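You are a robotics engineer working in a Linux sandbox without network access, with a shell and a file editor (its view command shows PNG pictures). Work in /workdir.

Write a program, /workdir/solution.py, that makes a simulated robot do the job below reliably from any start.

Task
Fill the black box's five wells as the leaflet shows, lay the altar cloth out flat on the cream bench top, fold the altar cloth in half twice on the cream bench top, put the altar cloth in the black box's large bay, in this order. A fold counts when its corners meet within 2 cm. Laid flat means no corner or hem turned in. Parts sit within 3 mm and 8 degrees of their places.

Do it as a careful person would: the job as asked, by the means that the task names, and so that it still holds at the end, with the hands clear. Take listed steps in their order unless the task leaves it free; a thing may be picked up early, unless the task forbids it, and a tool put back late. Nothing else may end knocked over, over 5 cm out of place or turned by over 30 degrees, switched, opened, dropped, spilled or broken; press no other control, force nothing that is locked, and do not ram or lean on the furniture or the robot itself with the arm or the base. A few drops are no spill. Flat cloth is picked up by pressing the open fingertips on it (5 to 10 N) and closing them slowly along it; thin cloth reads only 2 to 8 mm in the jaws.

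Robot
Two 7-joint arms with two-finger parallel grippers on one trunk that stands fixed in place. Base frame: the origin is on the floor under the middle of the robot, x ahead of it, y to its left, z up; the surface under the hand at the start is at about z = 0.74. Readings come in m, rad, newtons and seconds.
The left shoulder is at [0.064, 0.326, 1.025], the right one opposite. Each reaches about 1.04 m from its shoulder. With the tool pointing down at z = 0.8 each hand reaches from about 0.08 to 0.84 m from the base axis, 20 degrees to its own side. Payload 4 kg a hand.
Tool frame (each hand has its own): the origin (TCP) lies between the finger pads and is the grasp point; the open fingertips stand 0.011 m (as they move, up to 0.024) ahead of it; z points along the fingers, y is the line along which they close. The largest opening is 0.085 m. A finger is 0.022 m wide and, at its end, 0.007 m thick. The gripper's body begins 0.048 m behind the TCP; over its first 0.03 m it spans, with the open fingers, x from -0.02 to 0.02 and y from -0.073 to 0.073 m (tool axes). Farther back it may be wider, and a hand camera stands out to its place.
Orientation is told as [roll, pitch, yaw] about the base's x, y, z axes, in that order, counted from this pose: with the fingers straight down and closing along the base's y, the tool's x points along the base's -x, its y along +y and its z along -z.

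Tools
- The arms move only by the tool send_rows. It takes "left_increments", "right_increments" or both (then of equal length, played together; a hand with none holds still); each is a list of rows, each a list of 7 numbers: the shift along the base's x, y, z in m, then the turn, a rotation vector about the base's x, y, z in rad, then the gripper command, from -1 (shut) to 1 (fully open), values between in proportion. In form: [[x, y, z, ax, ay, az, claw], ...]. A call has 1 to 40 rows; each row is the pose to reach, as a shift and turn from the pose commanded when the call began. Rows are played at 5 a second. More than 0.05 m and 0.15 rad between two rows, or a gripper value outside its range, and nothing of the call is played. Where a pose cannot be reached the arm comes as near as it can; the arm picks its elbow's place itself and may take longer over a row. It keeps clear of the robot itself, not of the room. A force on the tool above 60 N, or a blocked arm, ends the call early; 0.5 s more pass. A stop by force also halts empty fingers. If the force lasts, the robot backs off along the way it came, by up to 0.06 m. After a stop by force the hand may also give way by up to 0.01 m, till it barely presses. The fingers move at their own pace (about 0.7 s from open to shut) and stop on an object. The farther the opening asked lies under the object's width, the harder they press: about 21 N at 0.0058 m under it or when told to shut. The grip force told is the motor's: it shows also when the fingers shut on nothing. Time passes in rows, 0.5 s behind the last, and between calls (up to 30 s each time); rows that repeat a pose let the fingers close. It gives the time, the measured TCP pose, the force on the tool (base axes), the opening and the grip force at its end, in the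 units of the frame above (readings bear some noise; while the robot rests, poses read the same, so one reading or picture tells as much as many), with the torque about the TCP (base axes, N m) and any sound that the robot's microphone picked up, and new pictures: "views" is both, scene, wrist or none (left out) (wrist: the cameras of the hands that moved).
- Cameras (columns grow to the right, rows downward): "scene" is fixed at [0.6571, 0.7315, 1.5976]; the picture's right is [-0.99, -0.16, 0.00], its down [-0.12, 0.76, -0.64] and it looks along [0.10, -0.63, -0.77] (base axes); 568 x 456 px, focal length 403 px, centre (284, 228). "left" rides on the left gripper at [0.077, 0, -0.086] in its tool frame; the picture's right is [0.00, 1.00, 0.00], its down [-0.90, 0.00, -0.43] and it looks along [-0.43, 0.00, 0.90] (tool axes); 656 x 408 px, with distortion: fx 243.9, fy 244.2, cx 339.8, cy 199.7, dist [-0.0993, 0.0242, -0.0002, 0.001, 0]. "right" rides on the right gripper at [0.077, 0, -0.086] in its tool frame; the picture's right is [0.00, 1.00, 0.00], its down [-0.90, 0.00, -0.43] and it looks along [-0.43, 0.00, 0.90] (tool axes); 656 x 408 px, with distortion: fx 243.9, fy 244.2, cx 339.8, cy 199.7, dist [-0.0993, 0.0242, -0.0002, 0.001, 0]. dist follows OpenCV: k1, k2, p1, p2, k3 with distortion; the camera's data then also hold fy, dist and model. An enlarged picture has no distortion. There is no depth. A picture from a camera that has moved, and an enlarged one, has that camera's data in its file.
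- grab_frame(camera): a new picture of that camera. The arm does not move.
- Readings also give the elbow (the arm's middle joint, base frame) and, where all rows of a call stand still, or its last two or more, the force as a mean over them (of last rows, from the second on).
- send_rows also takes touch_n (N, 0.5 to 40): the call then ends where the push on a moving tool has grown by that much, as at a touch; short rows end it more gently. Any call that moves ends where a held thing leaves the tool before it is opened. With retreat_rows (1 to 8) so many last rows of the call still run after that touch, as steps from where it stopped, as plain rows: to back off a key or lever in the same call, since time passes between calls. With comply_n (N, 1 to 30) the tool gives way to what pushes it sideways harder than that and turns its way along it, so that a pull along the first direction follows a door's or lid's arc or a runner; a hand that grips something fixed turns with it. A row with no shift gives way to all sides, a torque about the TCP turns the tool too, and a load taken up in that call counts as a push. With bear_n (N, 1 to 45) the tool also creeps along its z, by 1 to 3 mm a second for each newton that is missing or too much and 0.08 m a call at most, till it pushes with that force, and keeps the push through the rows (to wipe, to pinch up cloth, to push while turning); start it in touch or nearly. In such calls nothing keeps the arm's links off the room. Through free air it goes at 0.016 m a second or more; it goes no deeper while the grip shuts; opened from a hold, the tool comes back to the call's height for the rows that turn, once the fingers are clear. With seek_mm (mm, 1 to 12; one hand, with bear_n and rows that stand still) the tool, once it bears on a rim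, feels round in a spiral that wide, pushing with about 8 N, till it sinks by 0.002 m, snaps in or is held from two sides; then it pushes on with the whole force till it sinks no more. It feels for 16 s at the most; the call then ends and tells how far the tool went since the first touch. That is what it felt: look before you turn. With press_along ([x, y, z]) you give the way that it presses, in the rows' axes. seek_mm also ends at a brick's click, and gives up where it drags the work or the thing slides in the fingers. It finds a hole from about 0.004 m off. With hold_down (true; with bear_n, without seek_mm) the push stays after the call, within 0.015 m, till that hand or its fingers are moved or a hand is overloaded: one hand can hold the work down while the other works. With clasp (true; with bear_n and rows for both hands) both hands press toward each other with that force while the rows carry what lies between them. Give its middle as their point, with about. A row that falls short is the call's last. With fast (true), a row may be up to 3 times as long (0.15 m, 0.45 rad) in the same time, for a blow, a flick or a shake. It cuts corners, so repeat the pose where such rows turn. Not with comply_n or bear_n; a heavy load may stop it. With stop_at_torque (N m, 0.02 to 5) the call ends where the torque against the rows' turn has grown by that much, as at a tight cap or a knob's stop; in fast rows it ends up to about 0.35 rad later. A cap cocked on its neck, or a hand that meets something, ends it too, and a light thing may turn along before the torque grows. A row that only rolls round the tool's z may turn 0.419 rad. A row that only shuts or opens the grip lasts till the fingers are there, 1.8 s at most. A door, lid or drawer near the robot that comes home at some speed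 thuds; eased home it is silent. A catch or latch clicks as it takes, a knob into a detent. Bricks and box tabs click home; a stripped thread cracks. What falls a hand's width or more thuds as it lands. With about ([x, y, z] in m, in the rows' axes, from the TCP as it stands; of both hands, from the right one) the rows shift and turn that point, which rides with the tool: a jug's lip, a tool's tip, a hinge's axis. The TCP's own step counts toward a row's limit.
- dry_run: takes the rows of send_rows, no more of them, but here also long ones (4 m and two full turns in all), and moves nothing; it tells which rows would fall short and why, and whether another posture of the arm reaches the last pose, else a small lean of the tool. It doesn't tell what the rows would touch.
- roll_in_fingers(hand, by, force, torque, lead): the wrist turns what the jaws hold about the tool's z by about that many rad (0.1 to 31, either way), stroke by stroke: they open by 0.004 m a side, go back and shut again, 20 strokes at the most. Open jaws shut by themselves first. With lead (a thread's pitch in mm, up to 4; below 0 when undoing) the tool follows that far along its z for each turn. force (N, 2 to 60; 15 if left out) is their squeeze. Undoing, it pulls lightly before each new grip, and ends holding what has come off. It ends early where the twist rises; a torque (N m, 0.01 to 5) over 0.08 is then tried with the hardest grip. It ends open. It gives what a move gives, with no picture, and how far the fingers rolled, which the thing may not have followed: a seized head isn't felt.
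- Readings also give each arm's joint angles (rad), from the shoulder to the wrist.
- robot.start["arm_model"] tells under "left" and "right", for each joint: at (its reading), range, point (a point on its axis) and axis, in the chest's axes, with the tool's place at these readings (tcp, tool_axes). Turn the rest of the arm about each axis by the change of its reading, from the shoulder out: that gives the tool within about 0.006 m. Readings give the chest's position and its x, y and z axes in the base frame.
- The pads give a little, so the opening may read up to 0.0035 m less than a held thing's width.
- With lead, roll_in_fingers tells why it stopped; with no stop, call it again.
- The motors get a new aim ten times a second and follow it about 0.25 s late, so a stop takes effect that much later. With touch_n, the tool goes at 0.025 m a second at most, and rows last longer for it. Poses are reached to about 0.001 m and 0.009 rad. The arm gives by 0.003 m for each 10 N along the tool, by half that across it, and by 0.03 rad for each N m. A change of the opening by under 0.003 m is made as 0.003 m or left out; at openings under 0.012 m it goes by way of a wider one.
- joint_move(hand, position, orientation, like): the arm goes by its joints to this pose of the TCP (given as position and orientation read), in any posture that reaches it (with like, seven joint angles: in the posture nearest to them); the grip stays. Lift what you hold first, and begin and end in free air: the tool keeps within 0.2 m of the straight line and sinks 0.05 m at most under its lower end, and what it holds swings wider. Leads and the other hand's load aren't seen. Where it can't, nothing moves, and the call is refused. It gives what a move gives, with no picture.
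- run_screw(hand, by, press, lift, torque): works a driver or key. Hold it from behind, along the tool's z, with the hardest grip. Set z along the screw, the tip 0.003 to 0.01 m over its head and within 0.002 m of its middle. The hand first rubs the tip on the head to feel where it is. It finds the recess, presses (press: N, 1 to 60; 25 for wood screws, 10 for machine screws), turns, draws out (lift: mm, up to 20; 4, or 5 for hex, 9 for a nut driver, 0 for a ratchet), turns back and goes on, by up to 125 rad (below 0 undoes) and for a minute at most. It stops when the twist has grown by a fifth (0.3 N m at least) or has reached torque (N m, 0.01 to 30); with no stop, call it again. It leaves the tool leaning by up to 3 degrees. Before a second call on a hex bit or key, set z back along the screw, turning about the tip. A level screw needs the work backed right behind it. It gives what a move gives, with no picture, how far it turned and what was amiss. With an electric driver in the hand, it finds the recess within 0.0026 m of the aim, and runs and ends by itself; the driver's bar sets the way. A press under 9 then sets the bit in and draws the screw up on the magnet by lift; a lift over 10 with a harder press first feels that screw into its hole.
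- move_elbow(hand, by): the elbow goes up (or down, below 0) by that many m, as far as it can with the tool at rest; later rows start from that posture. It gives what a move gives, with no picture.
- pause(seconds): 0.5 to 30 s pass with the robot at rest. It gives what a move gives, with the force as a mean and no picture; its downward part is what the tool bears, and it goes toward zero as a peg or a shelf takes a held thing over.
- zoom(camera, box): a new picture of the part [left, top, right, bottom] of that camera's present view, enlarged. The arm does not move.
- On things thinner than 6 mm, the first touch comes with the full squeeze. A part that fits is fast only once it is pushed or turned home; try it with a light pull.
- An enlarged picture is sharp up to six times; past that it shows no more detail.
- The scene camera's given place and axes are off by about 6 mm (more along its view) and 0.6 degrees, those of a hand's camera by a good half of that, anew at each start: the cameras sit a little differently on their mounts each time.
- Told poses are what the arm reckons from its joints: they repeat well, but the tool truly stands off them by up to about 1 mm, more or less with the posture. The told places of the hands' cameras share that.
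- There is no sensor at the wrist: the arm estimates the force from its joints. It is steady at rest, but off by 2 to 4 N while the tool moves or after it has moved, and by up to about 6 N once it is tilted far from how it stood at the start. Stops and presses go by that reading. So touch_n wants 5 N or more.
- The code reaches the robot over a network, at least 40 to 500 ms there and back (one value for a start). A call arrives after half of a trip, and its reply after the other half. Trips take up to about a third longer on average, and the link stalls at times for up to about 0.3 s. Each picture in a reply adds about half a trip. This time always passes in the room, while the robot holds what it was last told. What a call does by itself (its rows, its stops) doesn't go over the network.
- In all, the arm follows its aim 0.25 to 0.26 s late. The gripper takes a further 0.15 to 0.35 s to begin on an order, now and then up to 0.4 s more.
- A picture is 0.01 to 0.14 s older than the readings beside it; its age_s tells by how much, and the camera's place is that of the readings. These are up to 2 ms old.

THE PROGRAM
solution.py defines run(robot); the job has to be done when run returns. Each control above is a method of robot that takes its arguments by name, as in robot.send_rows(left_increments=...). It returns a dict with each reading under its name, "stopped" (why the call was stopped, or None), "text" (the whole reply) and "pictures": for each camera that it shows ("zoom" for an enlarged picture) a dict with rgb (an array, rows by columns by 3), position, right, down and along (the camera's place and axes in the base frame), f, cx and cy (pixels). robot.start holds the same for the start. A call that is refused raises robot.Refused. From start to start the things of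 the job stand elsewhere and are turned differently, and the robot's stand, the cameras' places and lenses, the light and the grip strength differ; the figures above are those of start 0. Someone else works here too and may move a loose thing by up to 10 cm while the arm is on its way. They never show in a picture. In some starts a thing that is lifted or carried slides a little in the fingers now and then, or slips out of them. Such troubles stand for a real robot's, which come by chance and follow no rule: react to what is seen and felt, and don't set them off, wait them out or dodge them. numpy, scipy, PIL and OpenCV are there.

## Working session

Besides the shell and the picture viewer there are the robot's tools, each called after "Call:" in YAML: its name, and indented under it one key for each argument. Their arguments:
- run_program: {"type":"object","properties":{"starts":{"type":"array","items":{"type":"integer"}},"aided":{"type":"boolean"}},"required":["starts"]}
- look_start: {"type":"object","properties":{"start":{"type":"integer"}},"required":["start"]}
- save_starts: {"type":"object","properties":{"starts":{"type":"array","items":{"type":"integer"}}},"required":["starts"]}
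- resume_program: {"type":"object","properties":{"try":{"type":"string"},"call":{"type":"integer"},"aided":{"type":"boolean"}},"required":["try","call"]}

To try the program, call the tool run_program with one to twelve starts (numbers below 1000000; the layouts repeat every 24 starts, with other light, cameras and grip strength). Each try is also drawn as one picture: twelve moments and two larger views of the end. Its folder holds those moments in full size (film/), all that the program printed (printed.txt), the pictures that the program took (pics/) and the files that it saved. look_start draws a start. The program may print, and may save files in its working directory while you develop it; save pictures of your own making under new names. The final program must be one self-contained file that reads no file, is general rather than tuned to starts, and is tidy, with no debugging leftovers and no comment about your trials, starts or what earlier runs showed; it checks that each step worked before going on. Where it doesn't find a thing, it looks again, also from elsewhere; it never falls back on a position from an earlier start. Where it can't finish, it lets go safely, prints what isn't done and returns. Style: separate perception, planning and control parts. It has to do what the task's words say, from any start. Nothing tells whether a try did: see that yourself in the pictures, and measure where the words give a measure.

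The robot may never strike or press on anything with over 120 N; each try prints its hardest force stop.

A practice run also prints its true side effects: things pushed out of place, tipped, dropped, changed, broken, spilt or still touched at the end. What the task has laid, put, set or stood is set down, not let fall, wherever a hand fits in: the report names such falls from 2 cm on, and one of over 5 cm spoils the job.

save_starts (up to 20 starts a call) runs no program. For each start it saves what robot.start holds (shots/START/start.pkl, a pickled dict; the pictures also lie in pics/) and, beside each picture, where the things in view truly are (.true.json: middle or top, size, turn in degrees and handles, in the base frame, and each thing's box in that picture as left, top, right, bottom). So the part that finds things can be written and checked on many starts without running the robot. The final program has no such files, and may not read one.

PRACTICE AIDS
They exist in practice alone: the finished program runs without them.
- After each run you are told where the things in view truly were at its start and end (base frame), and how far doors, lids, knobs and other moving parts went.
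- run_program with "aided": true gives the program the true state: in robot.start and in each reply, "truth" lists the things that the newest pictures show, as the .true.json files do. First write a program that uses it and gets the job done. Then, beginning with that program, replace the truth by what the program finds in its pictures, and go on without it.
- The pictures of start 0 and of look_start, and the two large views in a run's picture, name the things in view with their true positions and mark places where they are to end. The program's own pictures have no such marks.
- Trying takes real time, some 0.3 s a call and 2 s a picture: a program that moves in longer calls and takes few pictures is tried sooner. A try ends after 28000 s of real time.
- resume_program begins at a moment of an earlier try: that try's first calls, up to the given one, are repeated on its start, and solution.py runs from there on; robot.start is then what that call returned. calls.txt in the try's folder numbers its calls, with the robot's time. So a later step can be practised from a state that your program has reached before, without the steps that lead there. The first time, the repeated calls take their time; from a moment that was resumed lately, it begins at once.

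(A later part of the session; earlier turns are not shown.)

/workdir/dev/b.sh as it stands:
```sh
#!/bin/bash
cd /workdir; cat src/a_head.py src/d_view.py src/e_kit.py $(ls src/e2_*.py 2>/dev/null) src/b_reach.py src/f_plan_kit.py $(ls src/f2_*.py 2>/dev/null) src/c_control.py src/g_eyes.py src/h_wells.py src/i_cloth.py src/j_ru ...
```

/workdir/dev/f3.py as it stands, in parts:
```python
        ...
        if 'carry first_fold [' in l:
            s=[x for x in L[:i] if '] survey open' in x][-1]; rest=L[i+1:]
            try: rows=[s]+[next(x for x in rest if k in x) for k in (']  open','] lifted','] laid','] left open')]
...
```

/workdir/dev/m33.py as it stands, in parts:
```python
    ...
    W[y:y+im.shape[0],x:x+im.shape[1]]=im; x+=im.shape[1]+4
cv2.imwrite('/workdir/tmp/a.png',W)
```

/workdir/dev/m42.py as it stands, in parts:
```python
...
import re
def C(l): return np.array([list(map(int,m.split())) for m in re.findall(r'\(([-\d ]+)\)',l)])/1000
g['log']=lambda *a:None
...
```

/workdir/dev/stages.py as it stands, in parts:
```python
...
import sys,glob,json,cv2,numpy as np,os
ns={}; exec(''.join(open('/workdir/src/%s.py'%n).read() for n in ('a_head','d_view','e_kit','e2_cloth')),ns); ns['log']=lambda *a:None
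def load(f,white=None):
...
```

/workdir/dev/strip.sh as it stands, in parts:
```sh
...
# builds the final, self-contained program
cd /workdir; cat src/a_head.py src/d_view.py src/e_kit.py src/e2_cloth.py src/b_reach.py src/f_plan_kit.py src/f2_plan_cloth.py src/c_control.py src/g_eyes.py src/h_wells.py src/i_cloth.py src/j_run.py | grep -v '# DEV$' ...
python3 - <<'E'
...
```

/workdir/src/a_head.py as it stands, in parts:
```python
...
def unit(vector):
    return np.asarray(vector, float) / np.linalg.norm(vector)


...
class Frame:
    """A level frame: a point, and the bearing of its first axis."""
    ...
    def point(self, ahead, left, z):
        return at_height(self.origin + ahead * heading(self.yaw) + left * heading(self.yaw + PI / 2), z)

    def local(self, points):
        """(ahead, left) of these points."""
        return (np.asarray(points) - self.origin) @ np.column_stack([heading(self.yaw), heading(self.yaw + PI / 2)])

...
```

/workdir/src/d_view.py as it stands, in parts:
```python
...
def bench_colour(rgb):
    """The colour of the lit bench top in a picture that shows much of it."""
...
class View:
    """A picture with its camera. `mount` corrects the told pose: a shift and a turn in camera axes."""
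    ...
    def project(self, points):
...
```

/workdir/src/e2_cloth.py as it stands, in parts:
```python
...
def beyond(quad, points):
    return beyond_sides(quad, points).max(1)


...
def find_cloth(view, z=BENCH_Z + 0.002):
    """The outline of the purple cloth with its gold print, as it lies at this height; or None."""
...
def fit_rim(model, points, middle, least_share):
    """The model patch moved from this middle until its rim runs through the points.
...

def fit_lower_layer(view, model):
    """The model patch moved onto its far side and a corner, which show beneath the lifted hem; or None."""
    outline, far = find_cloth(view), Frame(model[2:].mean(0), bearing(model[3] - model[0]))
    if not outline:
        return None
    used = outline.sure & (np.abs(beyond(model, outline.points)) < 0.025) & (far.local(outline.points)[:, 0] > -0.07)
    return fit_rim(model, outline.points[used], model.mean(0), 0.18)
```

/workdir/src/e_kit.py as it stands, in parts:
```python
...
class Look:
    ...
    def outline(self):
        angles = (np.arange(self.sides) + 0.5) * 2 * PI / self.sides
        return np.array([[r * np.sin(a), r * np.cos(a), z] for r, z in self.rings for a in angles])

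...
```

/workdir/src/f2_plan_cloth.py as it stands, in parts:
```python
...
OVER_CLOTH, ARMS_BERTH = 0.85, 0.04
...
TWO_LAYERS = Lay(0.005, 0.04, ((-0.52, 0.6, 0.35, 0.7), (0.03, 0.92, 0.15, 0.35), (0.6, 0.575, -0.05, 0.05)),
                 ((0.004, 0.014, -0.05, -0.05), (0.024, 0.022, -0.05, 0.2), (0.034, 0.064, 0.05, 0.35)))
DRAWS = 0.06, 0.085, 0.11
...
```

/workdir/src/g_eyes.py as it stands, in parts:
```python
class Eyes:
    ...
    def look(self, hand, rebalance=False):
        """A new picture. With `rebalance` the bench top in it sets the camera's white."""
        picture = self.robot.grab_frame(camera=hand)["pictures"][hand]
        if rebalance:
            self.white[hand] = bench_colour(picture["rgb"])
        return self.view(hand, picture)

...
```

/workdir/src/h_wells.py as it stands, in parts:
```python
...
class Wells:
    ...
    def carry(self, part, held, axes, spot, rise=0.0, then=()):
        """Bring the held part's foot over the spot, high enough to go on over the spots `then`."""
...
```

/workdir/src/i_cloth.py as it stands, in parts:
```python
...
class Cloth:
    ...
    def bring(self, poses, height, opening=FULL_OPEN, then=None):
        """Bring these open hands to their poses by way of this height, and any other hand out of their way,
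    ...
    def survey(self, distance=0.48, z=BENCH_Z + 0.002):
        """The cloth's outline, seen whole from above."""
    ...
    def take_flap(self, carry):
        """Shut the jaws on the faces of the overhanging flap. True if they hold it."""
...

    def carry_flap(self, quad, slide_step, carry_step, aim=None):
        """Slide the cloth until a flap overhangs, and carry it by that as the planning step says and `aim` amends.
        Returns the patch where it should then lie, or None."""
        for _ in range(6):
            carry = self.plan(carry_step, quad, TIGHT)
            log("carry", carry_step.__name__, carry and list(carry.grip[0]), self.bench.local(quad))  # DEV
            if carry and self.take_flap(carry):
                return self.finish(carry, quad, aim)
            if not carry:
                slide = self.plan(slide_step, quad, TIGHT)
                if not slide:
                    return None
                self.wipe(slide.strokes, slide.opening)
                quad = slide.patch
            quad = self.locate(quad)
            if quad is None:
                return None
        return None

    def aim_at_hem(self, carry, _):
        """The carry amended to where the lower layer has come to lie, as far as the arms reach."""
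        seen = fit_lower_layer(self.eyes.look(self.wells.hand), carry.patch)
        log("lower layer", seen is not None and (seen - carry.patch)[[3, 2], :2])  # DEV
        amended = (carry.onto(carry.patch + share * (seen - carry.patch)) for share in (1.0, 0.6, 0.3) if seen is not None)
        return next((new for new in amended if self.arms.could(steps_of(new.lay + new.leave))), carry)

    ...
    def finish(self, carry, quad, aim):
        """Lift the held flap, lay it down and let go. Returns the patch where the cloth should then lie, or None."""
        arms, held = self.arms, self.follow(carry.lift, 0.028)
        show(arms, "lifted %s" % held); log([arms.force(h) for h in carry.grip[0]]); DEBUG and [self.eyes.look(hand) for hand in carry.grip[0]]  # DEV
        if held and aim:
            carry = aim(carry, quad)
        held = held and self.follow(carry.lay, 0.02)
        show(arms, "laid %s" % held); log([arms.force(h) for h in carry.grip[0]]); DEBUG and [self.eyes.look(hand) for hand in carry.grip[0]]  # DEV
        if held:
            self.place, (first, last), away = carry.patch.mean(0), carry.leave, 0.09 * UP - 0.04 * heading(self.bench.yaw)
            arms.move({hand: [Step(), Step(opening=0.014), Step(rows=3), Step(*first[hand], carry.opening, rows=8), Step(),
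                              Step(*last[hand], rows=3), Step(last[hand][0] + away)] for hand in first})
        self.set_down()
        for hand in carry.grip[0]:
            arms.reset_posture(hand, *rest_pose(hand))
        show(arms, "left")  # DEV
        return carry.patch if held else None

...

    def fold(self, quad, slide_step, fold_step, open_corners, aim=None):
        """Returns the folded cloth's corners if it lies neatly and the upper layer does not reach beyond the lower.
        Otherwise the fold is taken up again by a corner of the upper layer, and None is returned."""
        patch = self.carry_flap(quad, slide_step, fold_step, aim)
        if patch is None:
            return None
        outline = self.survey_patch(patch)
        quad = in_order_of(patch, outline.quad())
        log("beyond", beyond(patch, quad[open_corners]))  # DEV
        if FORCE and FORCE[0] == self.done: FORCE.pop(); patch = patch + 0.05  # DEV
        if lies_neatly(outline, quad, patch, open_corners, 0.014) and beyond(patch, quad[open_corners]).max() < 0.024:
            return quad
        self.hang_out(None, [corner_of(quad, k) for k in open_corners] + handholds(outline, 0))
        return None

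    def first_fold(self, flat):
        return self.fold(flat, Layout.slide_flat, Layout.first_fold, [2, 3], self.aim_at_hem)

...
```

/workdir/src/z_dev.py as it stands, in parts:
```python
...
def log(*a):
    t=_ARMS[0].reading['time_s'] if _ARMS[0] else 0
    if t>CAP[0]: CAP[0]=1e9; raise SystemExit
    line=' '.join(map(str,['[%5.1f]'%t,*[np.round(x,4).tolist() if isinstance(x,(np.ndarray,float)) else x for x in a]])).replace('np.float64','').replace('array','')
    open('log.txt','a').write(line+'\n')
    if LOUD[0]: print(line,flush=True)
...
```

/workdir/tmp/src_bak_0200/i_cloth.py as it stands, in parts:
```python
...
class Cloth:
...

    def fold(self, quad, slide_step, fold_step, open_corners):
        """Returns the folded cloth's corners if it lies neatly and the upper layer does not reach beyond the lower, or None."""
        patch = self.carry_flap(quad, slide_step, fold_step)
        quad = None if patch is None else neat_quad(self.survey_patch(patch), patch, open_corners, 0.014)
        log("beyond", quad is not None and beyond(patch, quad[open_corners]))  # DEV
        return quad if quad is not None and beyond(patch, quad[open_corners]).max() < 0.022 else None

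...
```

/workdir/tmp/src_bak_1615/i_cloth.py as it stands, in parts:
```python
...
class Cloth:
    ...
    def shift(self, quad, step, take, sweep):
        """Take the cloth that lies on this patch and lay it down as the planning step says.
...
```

```bash
cd /workdir && cp -r src tmp/src_116 && python3 - <<'E'
p='src/e2_cloth.py'; s=open(p).read()
a=s.index('def fit_lower_layer')
s=s[:a]+'''def fit_far_end(outline, model, bench):
    """The model patch moved onto the outline's far side and its corners, which show even beneath a lifted flap; or None."""
    if not outline:
        return None
    far = np.sort(bench.local(model)[:, 0])[2:].mean()
    used = outline.sure & (np.abs(beyond(model, outline.points)) < 0.025) & (bench.local(outline.points)[:, 0] > far - 0.07)
    return fit_rim(model, outline.points[used], model.mean(0), 0.18)
'''
open(p,'w').write(s)
p='src/i_cloth.py'; s=open(p).read()
a=s.index('    def aim_at_hem'); b=s.index('        amended = ')
s=s[:a]+'''    def align_camera(self, carry, quad):
        """A hand with an uncalibrated camera looks from where it is to hold the flap up, and is set right by the survey."""
        hand = self.watcher(carry)
        if hand != self.wells.hand and self.bring(carry.lift[-1], OVER_CLOTH):
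            view = self.eyes.look(hand, rebalance=True)
            known, seen = (fit_far_end(outline, quad, self.bench) for outline in (self.outline, find_cloth(view)))
            if known is not None and seen is not None:
                far = np.argsort(self.bench.local(quad)[:, 0])[2:]
                self.eyes.mount[hand][:3] += (known - seen)[far].mean(0) @ view.axes
                log("aligned", (known - seen)[far, :2], "known", (known - quad)[far, :2])  # DEV

    def watcher(self, carry):
        return max(carry.grip[0], key=lambda hand: hand == self.wells.hand)

    def aim_at_lower_layer(self, carry, _):
        """The carry amended to where the lower layer has come to lie, as far as the arms reach."""
        seen = fit_far_end(find_cloth(self.eyes.look(self.watcher(carry))), carry.patch, self.bench)
        log("lower layer", seen is not None and (seen - carry.patch)[:, :2], "plan", carry.patch[:, :2])  # DEV
'''+s[b:]
s=s.replace('''            if carry and self.take_flap(carry):
                return self.finish(carry, quad, aim)
            if not carry:
''','''            if carry:
                self.align_camera(carry, quad)
                if self.take_flap(carry):
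                    return self.finish(carry, quad, aim)
            else:
''')
s=s.replace('def carry_flap(self, quad, slide_step, carry_step, aim=None):','def carry_flap(self, quad, slide_step, carry_step, aim):')
s=s.replace('        if held and aim:\n','        if held:\n')
s=s.replace('def fold(self, quad, slide_step, fold_step, open_corners, aim=None):','def fold(self, quad, slide_step, fold_step, open_corners):')
s=s.replace('self.carry_flap(quad, slide_step, fold_step, aim)','self.carry_flap(quad, slide_step, fold_step, self.aim_at_lower_layer)')
s=s.replace('[2, 3], self.aim_at_hem)','[2, 3])')
open(p,'w').write(s)
p='src/f2_plan_cloth.py'; s=open(p).read()
s=s.replace('((0.004, 0.014, -0.05, -0.05), (0.024, 0.022, -0.05, 0.2), (0.034, 0.064, 0.05, 0.35))','((0.0, 0.014, -0.05, -0.05), (0.02, 0.022, -0.05, 0.2), (0.03, 0.064, 0.05, 0.35))')
open(p,'w').write(s)
E
grep -n "aim" src/i_cloth.py; ls runs/*/pics/*left.png | awk -F/ '{print $2}' | uniq -c | awk '$1>3' | tail -5; dev/b.sh cap; grep -n "start28\|second_fold" runs/115_start28/log.txt | cut -c1-60; awk '$2>250 && $2<258' runs/115_start28/calls.txt
```

```text
258:    def carry_flap(self, quad, slide_step, carry_step, aim):
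259:        """Slide the cloth until a flap overhangs, and carry it by that as the planning step says and `aim` amends.
267:                    return self.finish(carry, quad, aim)
293:    def aim_at_lower_layer(self, carry, _):
300:    def aim_at_box(self, carry, quad):
306:    def finish(self, carry, quad, aim):
311:            carry = aim(carry, quad)
339:        patch = self.carry_flap(quad, slide_step, fold_step, self.aim_at_lower_layer)
360:        patch = self.carry_flap(quarter, Layout.slide_quarter, Layout.stow, self.aim_at_box)
      7 114_start3
      4 114_start40
      7 114_start6
      7 114_start7
      7 114_start8
61:[226.8] carry second_fold None [[0.0477, 0.2146], [0.056,
68:[251.8] carry second_fold ['left'] [[0.2897, 0.1331], [-0
126 251.8 s send_rows
127 252.0 s grab_frame
128 252.4 s zoom
129 257.9 s send_rows
```

```bash
cd /workdir && cat > dev/m44.py <<'E'
import sys,glob,json,cv2,re,numpy as np,os
ns={}; exec(''.join(open('/workdir/src/%s.py'%n).read() for n in ('a_head','d_view','e_kit','e2_cloth')),ns); fits=[]; ns['log']=lambda *a:fits.append(a)
globals().update({k:v for k,v in ns.items() if k!='log'})
def load(f):
    j=json.load(open(f[:-3]+'json')); j['rgb']=cv2.imread(f)[...,::-1].copy(); return j
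def C(l): return np.array([list(map(int,m.split())) for m in re.findall(r'\(([-\d ]+)\)',l)])/1000
ims=[]
for d in sorted(glob.glob('/workdir/runs/114_start*'),key=lambda d:int(d.split('start')[-1])):
    if d.endswith('40'): continue
    L=open(d+'/log.txt').read().split('\n'); i=max(k for k,l in enumerate(L) if 'carry second_fold [' in l)
    q=np.array(eval(L[i][L[i].index('[[') :])); edge=[l for l in L if '] edge' in l][-1]
    o=np.array(eval(re.findall(r'origin=\((\[[^\]]*\])',edge)[-1].replace(' ',''))); yaw=float(re.findall(r'yaw=\(?([-\d.e]+)',edge)[-1]); bench=Frame(o,yaw)
    quad=np.array([bench.point(*p,0.745) for p in q]); pre=C([l for l in L[:i] if 'survey open' in l][-1]); lif=C(next(l for l in L[i:] if 'lifted' in l))
    far=np.argsort(pre[:,0])[2:]; shift=(lif-pre)[far].mean(0); draw=min((0.06,0.085,0.11),key=lambda v:abs(v+shift[0]-0.004))
    fs=sorted(glob.glob(d+'/pics/*left.png'))[-2]; p=load(fs); v=View(p,np.zeros(6),bench_colour(p['rgb']))
    k=np.argsort(q[:,0]); way=unit(quad[k[2:]].mean(0)-quad[k[:2]].mean(0)); model=quad-draw*way
    for n in k[:2]: model[n]+=0.158*way
    out=find_cloth(v); fits.clear(); seen=fit_far_end(out,model,bench)
    print(d[-7:],draw,'area',out and round(out.area,3),'true dev',((shift+draw*way)[:2]*1000).round(1),'seen',seen is not None and ((seen-model)[k[2:]].mean(0)[:2]*1000).round(1),fits and (fits[0][1][2].round(3),(fits[0][2]*1000).round(1)))
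    im=p['rgb'][...,::-1].copy()
    if out:
        used=out.sure&(np.abs(beyond(model,out.points))<0.025)&(bench.local(out.points)[:,0]>np.sort(bench.local(model)[:,0])[2:].mean()-0.07)
        for u in v.project(out.points[used]): cv2.circle(im,tuple(map(int,u)),1,(0,255,0),-1)
    ims.append(cv2.resize(im,(520,323)))
cv2.imwrite('/workdir/tmp/a.png',np.vstack([np.hstack(ims[0:3]),np.hstack(ims[3:6])]))
E
python3 dev/m44.py
```

```text
_start2 0.11 area 0.028 true dev [ 1. -4.] seen [6.8 1.4] (np.float64(-0.013), array([0.6, 1.6, 3.6]))
_start3 0.11 area 0.027 true dev [-0.5 -2.9] seen [-0.1 -2.2] (np.float64(-0.011), array([1.1, 2.9, 3.7]))
_start6 0.06 area 0.031 true dev [ 5.  -1.8] seen [7.7 6. ] (np.float64(-0.002), array([0.6, 1.9, 4.5]))
_start7 0.085 area 0.029 true dev [ 7.  -0.5] seen [ 6.2 -0.5] (np.float64(0.01), array([1.3, 3. , 4. ]))
_start8 0.06 area 0.032 true dev [ 1.  -2.1] seen [ 6.6 -3.9] (np.float64(-0.011), array([0.6, 1.6, 3. ]))
start10 0.085 area 0.028 true dev [ 3.5 -0.6] seen [8.4 5.1] (np.float64(0.005), array([0.4, 0.9, 3.3]))
start14 0.06 area 0.029 true dev [2.  0.6] seen [ 2.6 -1. ] (np.float64(0.016), array([1. , 3. , 4.9]))
start15 0.06 area 0.035 true dev [ 4.  -2.4] seen [ 4.6 -7. ] (np.float64(0.002), array([1.2, 2.9, 3.7]))
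start18 0.06 area 0.029 true dev [4.  4.4] seen [2.7 3.8] (np.float64(0.011), array([2.6, 5.4, 6.6]))
start19 0.06 area 0.027 true dev [7.5 0.8] seen [10.5  4.5] (np.float64(0.009), array([1.4, 2.9, 3.2]))
start22 0.085 area 0.028 true dev [ 2.  -1.9] seen [ 8.8 -0.3] (np.float64(-0.007), array([0.5, 1.5, 4.5]))
```

View /workdir/tmp/a.png

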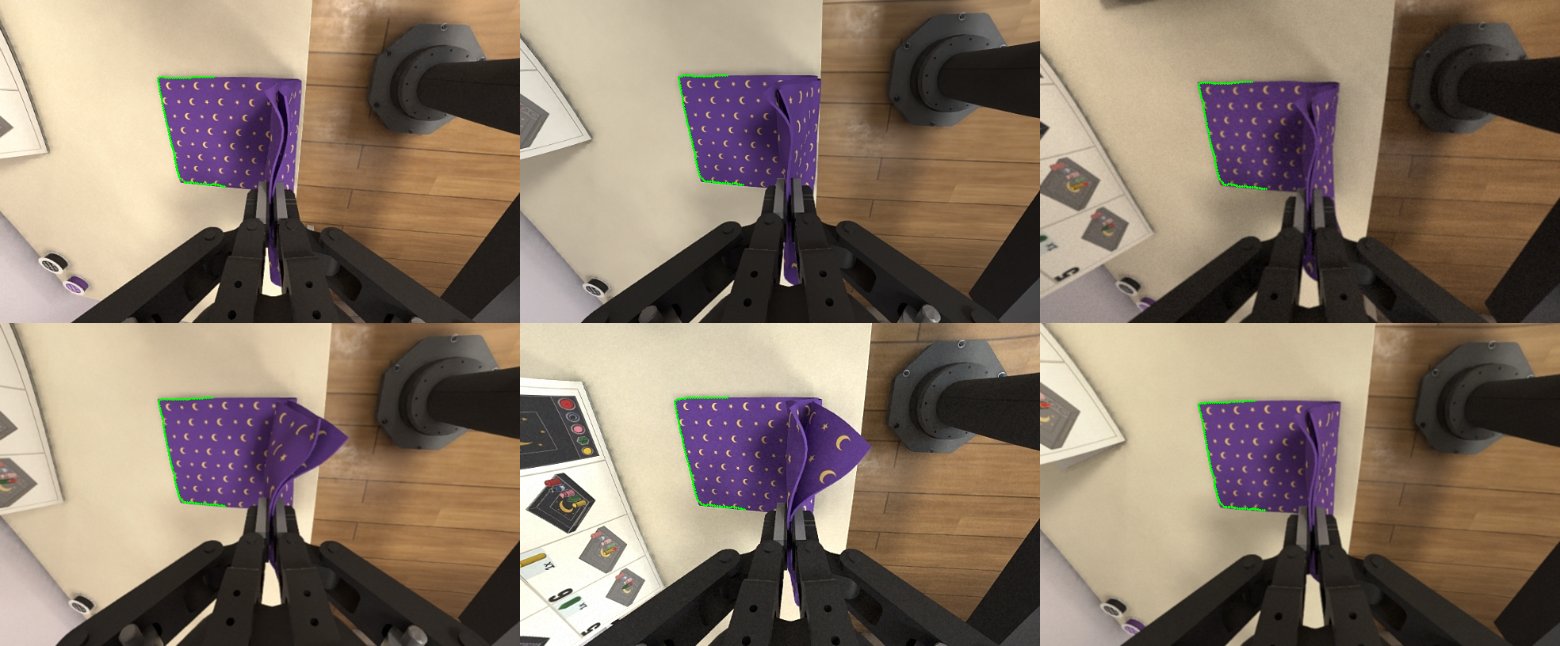

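Call:
run_program:
  starts: [119,120,122,123,126,128,130,134,135,138,142,28]
  aided: true

```text
start 119: the program ran to its end; ended at 332 s after 164 calls; force stops 0; side effects: none; picture: runs/117_start119/film.png
truly, at the start (base frame, m): altar kit box middle [0.749, -0.297, 0.757], turned -95.0 degrees; votive candle middle [0.575, -0.327, 0.769], turned -93.0 degrees; moon oil bottle middle [0.652, -0.113, 0.779], turned -79.0 degrees; rose salt jar middle [0.708, -0.51, 0.771], turned -103.0 degrees; jade point middle [0.595, -0.278, 0.776], turned -70.0 degrees; incense tube middle [0.572, -0.376, 0.772], turned -98.0 degrees; altar cloth middle [0.727, 0.349, 0.761], its own corners [[0.628, 0.423, 0.742], [0.646, 0.275, 0.741], [0.698, 0.228, 0.741], [0.849, 0.38, 0.741]], 33% lying open; cream bench top top [0.9, 0.05, 0.74], turned 180.0 degrees; black box's large bay top [0.751, -0.271, 0.744], turned 175.0 degrees
truly, at the end (base frame, m): altar kit box middle [0.747, -0.295, 0.757], turned -95.0 degrees; votive candle middle [0.818, -0.407, 0.781], turned -178.0 degrees; moon oil bottle middle [0.776, -0.403, 0.791], turned -83.0 degrees; rose salt jar middle [0.736, -0.399, 0.783], turned -104.0 degrees; jade point middle [0.695, -0.395, 0.788], turned -65.0 degrees; incense tube middle [0.656, -0.392, 0.784], turned -98.0 degrees; altar cloth middle [0.74, -0.269, 0.748], its own corners [[0.67, -0.347, 0.746], [0.673, -0.343, 0.748], [0.667, -0.333, 0.753], [0.673, -0.349, 0.745]], 27% lying open; cream bench top top [0.9, 0.05, 0.74], turned 180.0 degrees; black box's large bay top [0.75, -0.269, 0.744], turned 175.0 degrees
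The job is done.

start 120: the program ran to its end; ended at 399 s after 176 calls; force stops 0; side effects: none; picture: runs/117_start120/film.png
truly, at the start (base frame, m): altar kit box middle [0.764, -0.326, 0.757], turned -80.0 degrees; votive candle middle [0.598, -0.157, 0.769], turned -80.0 degrees; moon oil bottle middle [0.567, -0.052, 0.779], turned -102.0 degrees; rose salt jar middle [0.571, -0.429, 0.771], turned -62.0 degrees; jade point middle [0.527, -0.104, 0.776], turned -60.0 degrees; incense tube middle [0.57, -0.297, 0.772], turned -113.0 degrees; altar cloth middle [0.677, 0.399, 0.761], its own corners [[0.578, 0.473, 0.742], [0.596, 0.325, 0.741], [0.648, 0.278, 0.741], [0.799, 0.43, 0.741]], 33% lying open; cream bench top top [0.85, 0.1, 0.74], turned 180.0 degrees; black box's large bay top [0.76, -0.301, 0.744], turned -170.0 degrees
truly, at the end (base frame, m): altar kit box middle [0.765, -0.323, 0.757], turned -80.0 degrees; votive candle middle [0.862, -0.413, 0.781], turned -80.0 degrees; moon oil bottle middle [0.821, -0.42, 0.791], turned -134.0 degrees; rose salt jar middle [0.78, -0.427, 0.783], turned -62.0 degrees; jade point middle [0.74, -0.434, 0.788], turned -50.0 degrees; incense tube middle [0.701, -0.44, 0.784], turned -113.0 degrees; altar cloth middle [0.759, -0.297, 0.748], its own corners [[0.71, -0.384, 0.746], [0.709, -0.39, 0.747], [0.705, -0.384, 0.751], [0.713, -0.388, 0.745]], 27% lying open; cream bench top top [0.85, 0.1, 0.74], turned 180.0 degrees; black box's large bay top [0.76, -0.298, 0.744], turned -170.0 degrees
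The job is done.

start 122: the program ran to its end; ended at 313 s after 164 calls; force stops 0; side effects: none; picture: runs/117_start122/film.png
truly, at the start (base frame, m): altar kit box middle [0.755, -0.391, 0.757], turned -94.0 degrees; votive candle middle [0.599, -0.431, 0.769], turned -86.0 degrees; moon oil bottle middle [0.596, -0.214, 0.779], turned -100.0 degrees; rose salt jar middle [0.687, -0.594, 0.771], turned -80.0 degrees; jade point middle [0.576, -0.368, 0.776], turned -62.0 degrees; incense tube middle [0.633, -0.563, 0.772], turned -98.0 degrees; altar cloth middle [0.727, 0.249, 0.761], its own corners [[0.628, 0.323, 0.742], [0.646, 0.175, 0.741], [0.698, 0.128, 0.741], [0.849, 0.28, 0.741]], 33% lying open; cream bench top top [0.9, -0.05, 0.74], turned 180.0 degrees; black box's large bay top [0.757, -0.365, 0.744], turned 176.0 degrees
truly, at the end (base frame, m): altar kit box middle [0.754, -0.389, 0.757], turned -94.0 degrees; votive candle middle [0.827, -0.499, 0.781], turned -127.0 degrees; moon oil bottle middle [0.785, -0.496, 0.791], turned -101.0 degrees; rose salt jar middle [0.745, -0.493, 0.783], turned -60.0 degrees; jade point middle [0.703, -0.49, 0.788], turned -64.0 degrees; incense tube middle [0.664, -0.487, 0.784], turned -99.0 degrees; altar cloth middle [0.75, -0.364, 0.748], its own corners [[0.678, -0.439, 0.747], [0.68, -0.435, 0.748], [0.679, -0.427, 0.753], [0.678, -0.443, 0.745]], 26% lying open; cream bench top top [0.9, -0.05, 0.74], turned 180.0 degrees; black box's large bay top [0.756, -0.363, 0.744], turned 176.0 degrees
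The job is done.

start 123: the program ran to its end; ended at 361 s after 194 calls; force stops 0; side effects: none; picture: runs/117_start123/film.png
truly, at the start (base frame, m): altar kit box middle [0.769, -0.378, 0.757], turned -94.0 degrees; votive candle middle [0.592, -0.323, 0.769], turned -90.0 degrees; moon oil bottle middle [0.653, -0.118, 0.779], turned -130.0 degrees; rose salt jar middle [0.582, -0.438, 0.771], turned -107.0 degrees; jade point middle [0.616, -0.261, 0.776], turned -88.0 degrees; incense tube middle [0.616, -0.381, 0.772], turned -115.0 degrees; altar cloth middle [0.727, 0.349, 0.761], its own corners [[0.628, 0.423, 0.742], [0.646, 0.275, 0.741], [0.698, 0.228, 0.741], [0.849, 0.38, 0.741]], 33% lying open; cream bench top top [0.9, 0.05, 0.74], turned 180.0 degrees; black box's large bay top [0.77, -0.352, 0.744], turned 176.0 degrees
truly, at the end (base frame, m): altar kit box middle [0.769, -0.377, 0.757], turned -93.0 degrees; votive candle middle [0.844, -0.487, 0.781], turned -91.0 degrees; moon oil bottle middle [0.802, -0.484, 0.791], turned -129.0 degrees; rose salt jar middle [0.761, -0.481, 0.783], turned -106.0 degrees; jade point middle [0.72, -0.479, 0.788], turned -63.0 degrees; incense tube middle [0.681, -0.477, 0.784], turned -115.0 degrees; altar cloth middle [0.776, -0.349, 0.748], its own corners [[0.699, -0.419, 0.747], [0.698, -0.421, 0.748], [0.697, -0.42, 0.753], [0.7, -0.417, 0.745]], 27% lying open; cream bench top top [0.9, 0.05, 0.74], turned 180.0 degrees; black box's large bay top [0.771, -0.351, 0.744], turned 177.0 degrees
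The job is done.

start 126: the program ran to its end; ended at 307 s after 164 calls; force stops 0; side effects: none; picture: runs/117_start126/film.png
truly, at the start (base frame, m): altar kit box middle [0.712, -0.288, 0.757], turned -88.0 degrees; votive candle middle [0.562, -0.375, 0.769], turned -106.0 degrees; moon oil bottle middle [0.551, -0.239, 0.779], turned -92.0 degrees; rose salt jar middle [0.647, -0.486, 0.771], turned -102.0 degrees; jade point middle [0.563, -0.319, 0.776], turned -70.0 degrees; incense tube middle [0.564, -0.458, 0.772], turned -87.0 degrees; altar cloth middle [0.677, 0.299, 0.761], its own corners [[0.578, 0.373, 0.742], [0.596, 0.225, 0.741], [0.648, 0.178, 0.741], [0.799, 0.33, 0.741]], 33% lying open; cream bench top top [0.85, 0.0, 0.74], turned 180.0 degrees; black box's large bay top [0.711, -0.262, 0.744], turned -178.0 degrees
truly, at the end (base frame, m): altar kit box middle [0.711, -0.289, 0.757], turned -88.0 degrees; votive candle middle [0.795, -0.391, 0.781], turned -156.0 degrees; moon oil bottle middle [0.753, -0.393, 0.791], turned -91.0 degrees; rose salt jar middle [0.712, -0.394, 0.783], turned -102.0 degrees; jade point middle [0.671, -0.396, 0.788], turned -58.0 degrees; incense tube middle [0.633, -0.397, 0.784], turned -86.0 degrees; altar cloth middle [0.708, -0.262, 0.747], its own corners [[0.641, -0.342, 0.747], [0.645, -0.343, 0.748], [0.639, -0.335, 0.753], [0.642, -0.342, 0.745]], 26% lying open; cream bench top top [0.85, 0.0, 0.74], turned 180.0 degrees; black box's large bay top [0.71, -0.263, 0.744], turned -178.0 degrees
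The job is done.

start 128: the program ran to its end; ended at 153 s after 82 calls; force stops 0; side effects: none; picture: runs/117_start128/film.png
truly, at the start (base frame, m): altar kit box middle [0.735, -0.328, 0.757], turned -110.0 degrees; votive candle middle [0.531, -0.289, 0.769], turned -89.0 degrees; moon oil bottle middle [0.663, -0.066, 0.779], turned -89.0 degrees; rose salt jar middle [0.534, -0.389, 0.771], turned -90.0 degrees; jade point middle [0.549, -0.214, 0.776], turned -67.0 degrees; incense tube middle [0.543, -0.345, 0.772], turned -92.0 degrees; altar cloth middle [0.677, 0.399, 0.761], its own corners [[0.578, 0.473, 0.742], [0.596, 0.326, 0.741], [0.648, 0.278, 0.741], [0.799, 0.43, 0.741]], 33% lying open; cream bench top top [0.85, 0.1, 0.74], turned -180.0 degrees; black box's large bay top [0.743, -0.303, 0.744], turned 160.0 degrees
truly, at the end (base frame, m): altar kit box middle [0.735, -0.327, 0.757], turned -109.0 degrees; votive candle middle [0.776, -0.453, 0.781], turned -90.0 degrees; moon oil bottle middle [0.663, -0.066, 0.779], turned -89.0 degrees; rose salt jar middle [0.534, -0.389, 0.771], turned -90.0 degrees; jade point middle [0.549, -0.214, 0.776], turned -67.0 degrees; incense tube middle [0.543, -0.345, 0.772], turned -92.0 degrees; altar cloth middle [0.677, 0.399, 0.761], its own corners [[0.578, 0.473, 0.742], [0.596, 0.326, 0.741], [0.648, 0.278, 0.741], [0.799, 0.43, 0.741]], 33% lying open; cream bench top top [0.85, 0.1, 0.74], turned -180.0 degrees; black box's large bay top [0.743, -0.302, 0.744], turned 161.0 degrees
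Stopped: the moon oil bottle would not go into its well
Not done: seat the moon oil bottle; seat the rose salt jar; seat the jade point; seat the incense tube; lay the cloth flat; fold it once; fold it again; put it in the bay

start 130: the program ran to its end; ended at 489 s after 234 calls; force stops 0; side effects: ak cloth is still touched; picture: runs/117_start130/film.png
truly, at the start (base frame, m): altar kit box middle [0.745, -0.335, 0.757], turned -88.0 degrees; votive candle middle [0.596, -0.27, 0.769], turned -90.0 degrees; moon oil bottle middle [0.611, -0.131, 0.779], turned -124.0 degrees; rose salt jar middle [0.709, -0.553, 0.771], turned -118.0 degrees; jade point middle [0.716, -0.137, 0.776], turned -77.0 degrees; incense tube middle [0.576, -0.345, 0.772], turned -81.0 degrees; altar cloth middle [0.727, 0.349, 0.761], its own corners [[0.628, 0.423, 0.742], [0.646, 0.275, 0.741], [0.698, 0.228, 0.741], [0.849, 0.38, 0.741]], 33% lying open; cream bench top top [0.9, 0.05, 0.74], turned 180.0 degrees; black box's large bay top [0.744, -0.309, 0.744], turned -178.0 degrees
truly, at the end (base frame, m): altar kit box middle [0.746, -0.335, 0.757], turned -88.0 degrees; votive candle middle [0.831, -0.437, 0.781], turned -80.0 degrees; moon oil bottle middle [0.789, -0.438, 0.791], turned -124.0 degrees; rose salt jar middle [0.748, -0.439, 0.783], turned -118.0 degrees; jade point middle [0.707, -0.441, 0.788], turned -58.0 degrees; incense tube middle [0.668, -0.443, 0.784], turned -80.0 degrees; altar cloth middle [0.779, 0.079, 0.746], its own corners [[0.811, -0.134, 0.741], [0.662, 0.066, 0.769], [0.811, 0.3, 0.756], [0.678, 0.071, 0.741]], 44% lying open; cream bench top top [0.9, 0.05, 0.74], turned 180.0 degrees; black box's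 large bay top [0.745, -0.309, 0.744], turned -178.0 degrees; leaflet middle [1.047, -0.127, 0.873], turned -71.0 degrees

start 134: the program ran to its end; ended at 463 s after 210 calls; force stops 0; side effects: none; picture: runs/117_start134/film.png
truly, at the start (base frame, m): altar kit box middle [0.767, -0.223, 0.757], turned -98.0 degrees; votive candle middle [0.586, -0.327, 0.769], turned -82.0 degrees; moon oil bottle middle [0.587, -0.146, 0.779], turned -82.0 degrees; rose salt jar middle [0.693, -0.415, 0.771], turned -111.0 degrees; jade point middle [0.6, -0.27, 0.776], turned -71.0 degrees; incense tube middle [0.718, -0.508, 0.772], turned -73.0 degrees; altar cloth middle [0.727, 0.349, 0.761], its own corners [[0.628, 0.423, 0.742], [0.646, 0.276, 0.741], [0.698, 0.228, 0.741], [0.849, 0.38, 0.741]], 33% lying open; cream bench top top [0.9, 0.05, 0.74], turned -180.0 degrees; black box's large bay top [0.771, -0.197, 0.744], turned 172.0 degrees
truly, at the end (base frame, m): altar kit box middle [0.769, -0.22, 0.757], turned -98.0 degrees; votive candle middle [0.835, -0.335, 0.781], turned -102.0 degrees; moon oil bottle middle [0.793, -0.329, 0.791], turned -74.0 degrees; rose salt jar middle [0.752, -0.323, 0.783], turned -111.0 degrees; jade point middle [0.712, -0.318, 0.788], turned -67.0 degrees; incense tube middle [0.672, -0.313, 0.784], turned -64.0 degrees; altar cloth middle [0.767, -0.196, 0.748], its own corners [[0.69, -0.267, 0.747], [0.689, -0.261, 0.747], [0.69, -0.252, 0.751], [0.685, -0.267, 0.745]], 27% lying open; cream bench top top [0.9, 0.05, 0.74], turned -180.0 degrees; black box's large bay top [0.772, -0.194, 0.744], turned 172.0 degrees
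The job is done.

start 135: the program ran to its end; ended at 432 s after 192 calls; force stops 0; side effects: none; picture: runs/117_start135/film.png
truly, at the start (base frame, m): altar kit box middle [0.723, -0.378, 0.757], turned -105.0 degrees; votive candle middle [0.525, -0.353, 0.769], turned -93.0 degrees; moon oil bottle middle [0.534, -0.161, 0.779], turned -62.0 degrees; rose salt jar middle [0.541, -0.54, 0.771], turned -121.0 degrees; jade point middle [0.611, -0.184, 0.776], turned -31.0 degrees; incense tube middle [0.553, -0.415, 0.772], turned -95.0 degrees; altar cloth middle [0.677, 0.299, 0.761], its own corners [[0.578, 0.373, 0.742], [0.596, 0.226, 0.741], [0.648, 0.178, 0.741], [0.799, 0.33, 0.741]], 33% lying open; cream bench top top [0.85, 0.0, 0.74], turned -180.0 degrees; black box's large bay top [0.73, -0.353, 0.744], turned 165.0 degrees
truly, at the end (base frame, m): altar kit box middle [0.725, -0.381, 0.757], turned -104.0 degrees; votive candle middle [0.777, -0.504, 0.781], turned -92.0 degrees; moon oil bottle middle [0.736, -0.493, 0.791], turned -67.0 degrees; rose salt jar middle [0.697, -0.482, 0.783], turned -120.0 degrees; jade point middle [0.657, -0.472, 0.788], turned -15.0 degrees; incense tube middle [0.619, -0.463, 0.784], turned -95.0 degrees; altar cloth middle [0.726, -0.355, 0.747], its own corners [[0.644, -0.417, 0.747], [0.643, -0.415, 0.748], [0.644, -0.408, 0.752], [0.646, -0.417, 0.745]], 27% lying open; cream bench top top [0.85, 0.0, 0.74], turned -180.0 degrees; black box's large bay top [0.731, -0.356, 0.744], turned 166.0 degrees
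The job is done.

start 138: the program ran to its end; ended at 345 s after 178 calls; force stops 0; side effects: none; picture: runs/117_start138/film.png
truly, at the start (base frame, m): altar kit box middle [0.697, -0.356, 0.757], turned -89.0 degrees; votive candle middle [0.549, -0.37, 0.769], turned -88.0 degrees; moon oil bottle middle [0.559, -0.249, 0.779], turned -94.0 degrees; rose salt jar middle [0.642, -0.544, 0.771], turned -111.0 degrees; jade point middle [0.553, -0.32, 0.776], turned -73.0 degrees; incense tube middle [0.53, -0.446, 0.772], turned -58.0 degrees; altar cloth middle [0.677, 0.299, 0.761], its own corners [[0.578, 0.373, 0.742], [0.596, 0.225, 0.741], [0.648, 0.178, 0.741], [0.799, 0.33, 0.741]], 33% lying open; cream bench top top [0.85, 0.0, 0.74], turned 180.0 degrees; black box's large bay top [0.697, -0.33, 0.744], turned -179.0 degrees
truly, at the end (base frame, m): altar kit box middle [0.697, -0.356, 0.757], turned -89.0 degrees; votive candle middle [0.78, -0.459, 0.781], turned -128.0 degrees; moon oil bottle middle [0.738, -0.46, 0.791], turned -85.0 degrees; rose salt jar middle [0.697, -0.461, 0.783], turned -112.0 degrees; jade point middle [0.656, -0.461, 0.788], turned -120.0 degrees; incense tube middle [0.617, -0.462, 0.784], turned -58.0 degrees; altar cloth middle [0.696, -0.327, 0.748], its own corners [[0.627, -0.406, 0.747], [0.63, -0.405, 0.748], [0.629, -0.401, 0.752], [0.629, -0.406, 0.745]], 26% lying open; cream bench top top [0.85, 0.0, 0.74], turned 180.0 degrees; black box's large bay top [0.697, -0.33, 0.744], turned -179.0 degrees
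The job is done.

start 142: the program ran to its end; ended at 381 s after 178 calls; force stops 0; side effects: none; picture: runs/117_start142/film.png
truly, at the start (base frame, m): altar kit box middle [0.749, -0.249, 0.757], turned -92.0 degrees; votive candle middle [0.585, -0.2, 0.769], turned -75.0 degrees; moon oil bottle middle [0.6, -0.142, 0.779], turned -109.0 degrees; rose salt jar middle [0.595, -0.387, 0.771], turned -60.0 degrees; jade point middle [0.632, -0.057, 0.776], turned -61.0 degrees; incense tube middle [0.599, -0.322, 0.772], turned -101.0 degrees; altar cloth middle [0.727, 0.449, 0.761], its own corners [[0.628, 0.523, 0.742], [0.646, 0.375, 0.741], [0.698, 0.328, 0.741], [0.849, 0.48, 0.741]], 33% lying open; cream bench top top [0.9, 0.15, 0.74], turned 180.0 degrees; black box's large bay top [0.75, -0.223, 0.744], turned 178.0 degrees
truly, at the end (base frame, m): altar kit box middle [0.75, -0.249, 0.757], turned -92.0 degrees; votive candle middle [0.828, -0.357, 0.781], turned -37.0 degrees; moon oil bottle middle [0.786, -0.355, 0.791], turned -109.0 degrees; rose salt jar middle [0.744, -0.354, 0.783], turned -60.0 degrees; jade point middle [0.704, -0.352, 0.788], turned -61.0 degrees; incense tube middle [0.665, -0.351, 0.784], turned -101.0 degrees; altar cloth middle [0.747, -0.224, 0.748], its own corners [[0.675, -0.294, 0.747], [0.676, -0.296, 0.748], [0.673, -0.286, 0.753], [0.672, -0.296, 0.745]], 27% lying open; cream bench top top [0.9, 0.15, 0.74], turned 180.0 degrees; black box's large bay top [0.751, -0.223, 0.744], turned 178.0 degrees
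The job is done.

start 28: the program ran to its end; ended at 381 s after 187 calls; force stops 0; side effects: none; picture: runs/117_start28/film.png
truly, at the start (base frame, m): altar kit box middle [0.754, -0.323, 0.757], turned -93.0 degrees; votive candle middle [0.581, -0.311, 0.769], turned -86.0 degrees; moon oil bottle middle [0.592, -0.182, 0.779], turned -70.0 degrees; rose salt jar middle [0.673, -0.526, 0.771], turned -83.0 degrees; jade point middle [0.59, -0.255, 0.776], turned -79.0 degrees; incense tube middle [0.59, -0.41, 0.772], turned -97.0 degrees; altar cloth middle [0.727, 0.349, 0.761], its own corners [[0.628, 0.423, 0.742], [0.646, 0.276, 0.741], [0.698, 0.228, 0.741], [0.849, 0.38, 0.741]], 33% lying open; cream bench top top [0.9, 0.05, 0.74], turned -180.0 degrees; black box's large bay top [0.756, -0.297, 0.744], turned 177.0 degrees
truly, at the end (base frame, m): altar kit box middle [0.756, -0.324, 0.757], turned -93.0 degrees; votive candle middle [0.832, -0.433, 0.781], turned -106.0 degrees; moon oil bottle middle [0.79, -0.43, 0.791], turned -70.0 degrees; rose salt jar middle [0.749, -0.429, 0.783], turned -82.0 degrees; jade point middle [0.708, -0.426, 0.788], turned -62.0 degrees; incense tube middle [0.669, -0.425, 0.784], turned -98.0 degrees; altar cloth middle [0.756, -0.297, 0.747], its own corners [[0.682, -0.369, 0.747], [0.689, -0.374, 0.747], [0.685, -0.366, 0.752], [0.681, -0.37, 0.745]], 27% lying open; cream bench top top [0.9, 0.05, 0.74], turned -180.0 degrees; black box's large bay top [0.757, -0.298, 0.744], turned 177.0 degrees
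The job is done.
```

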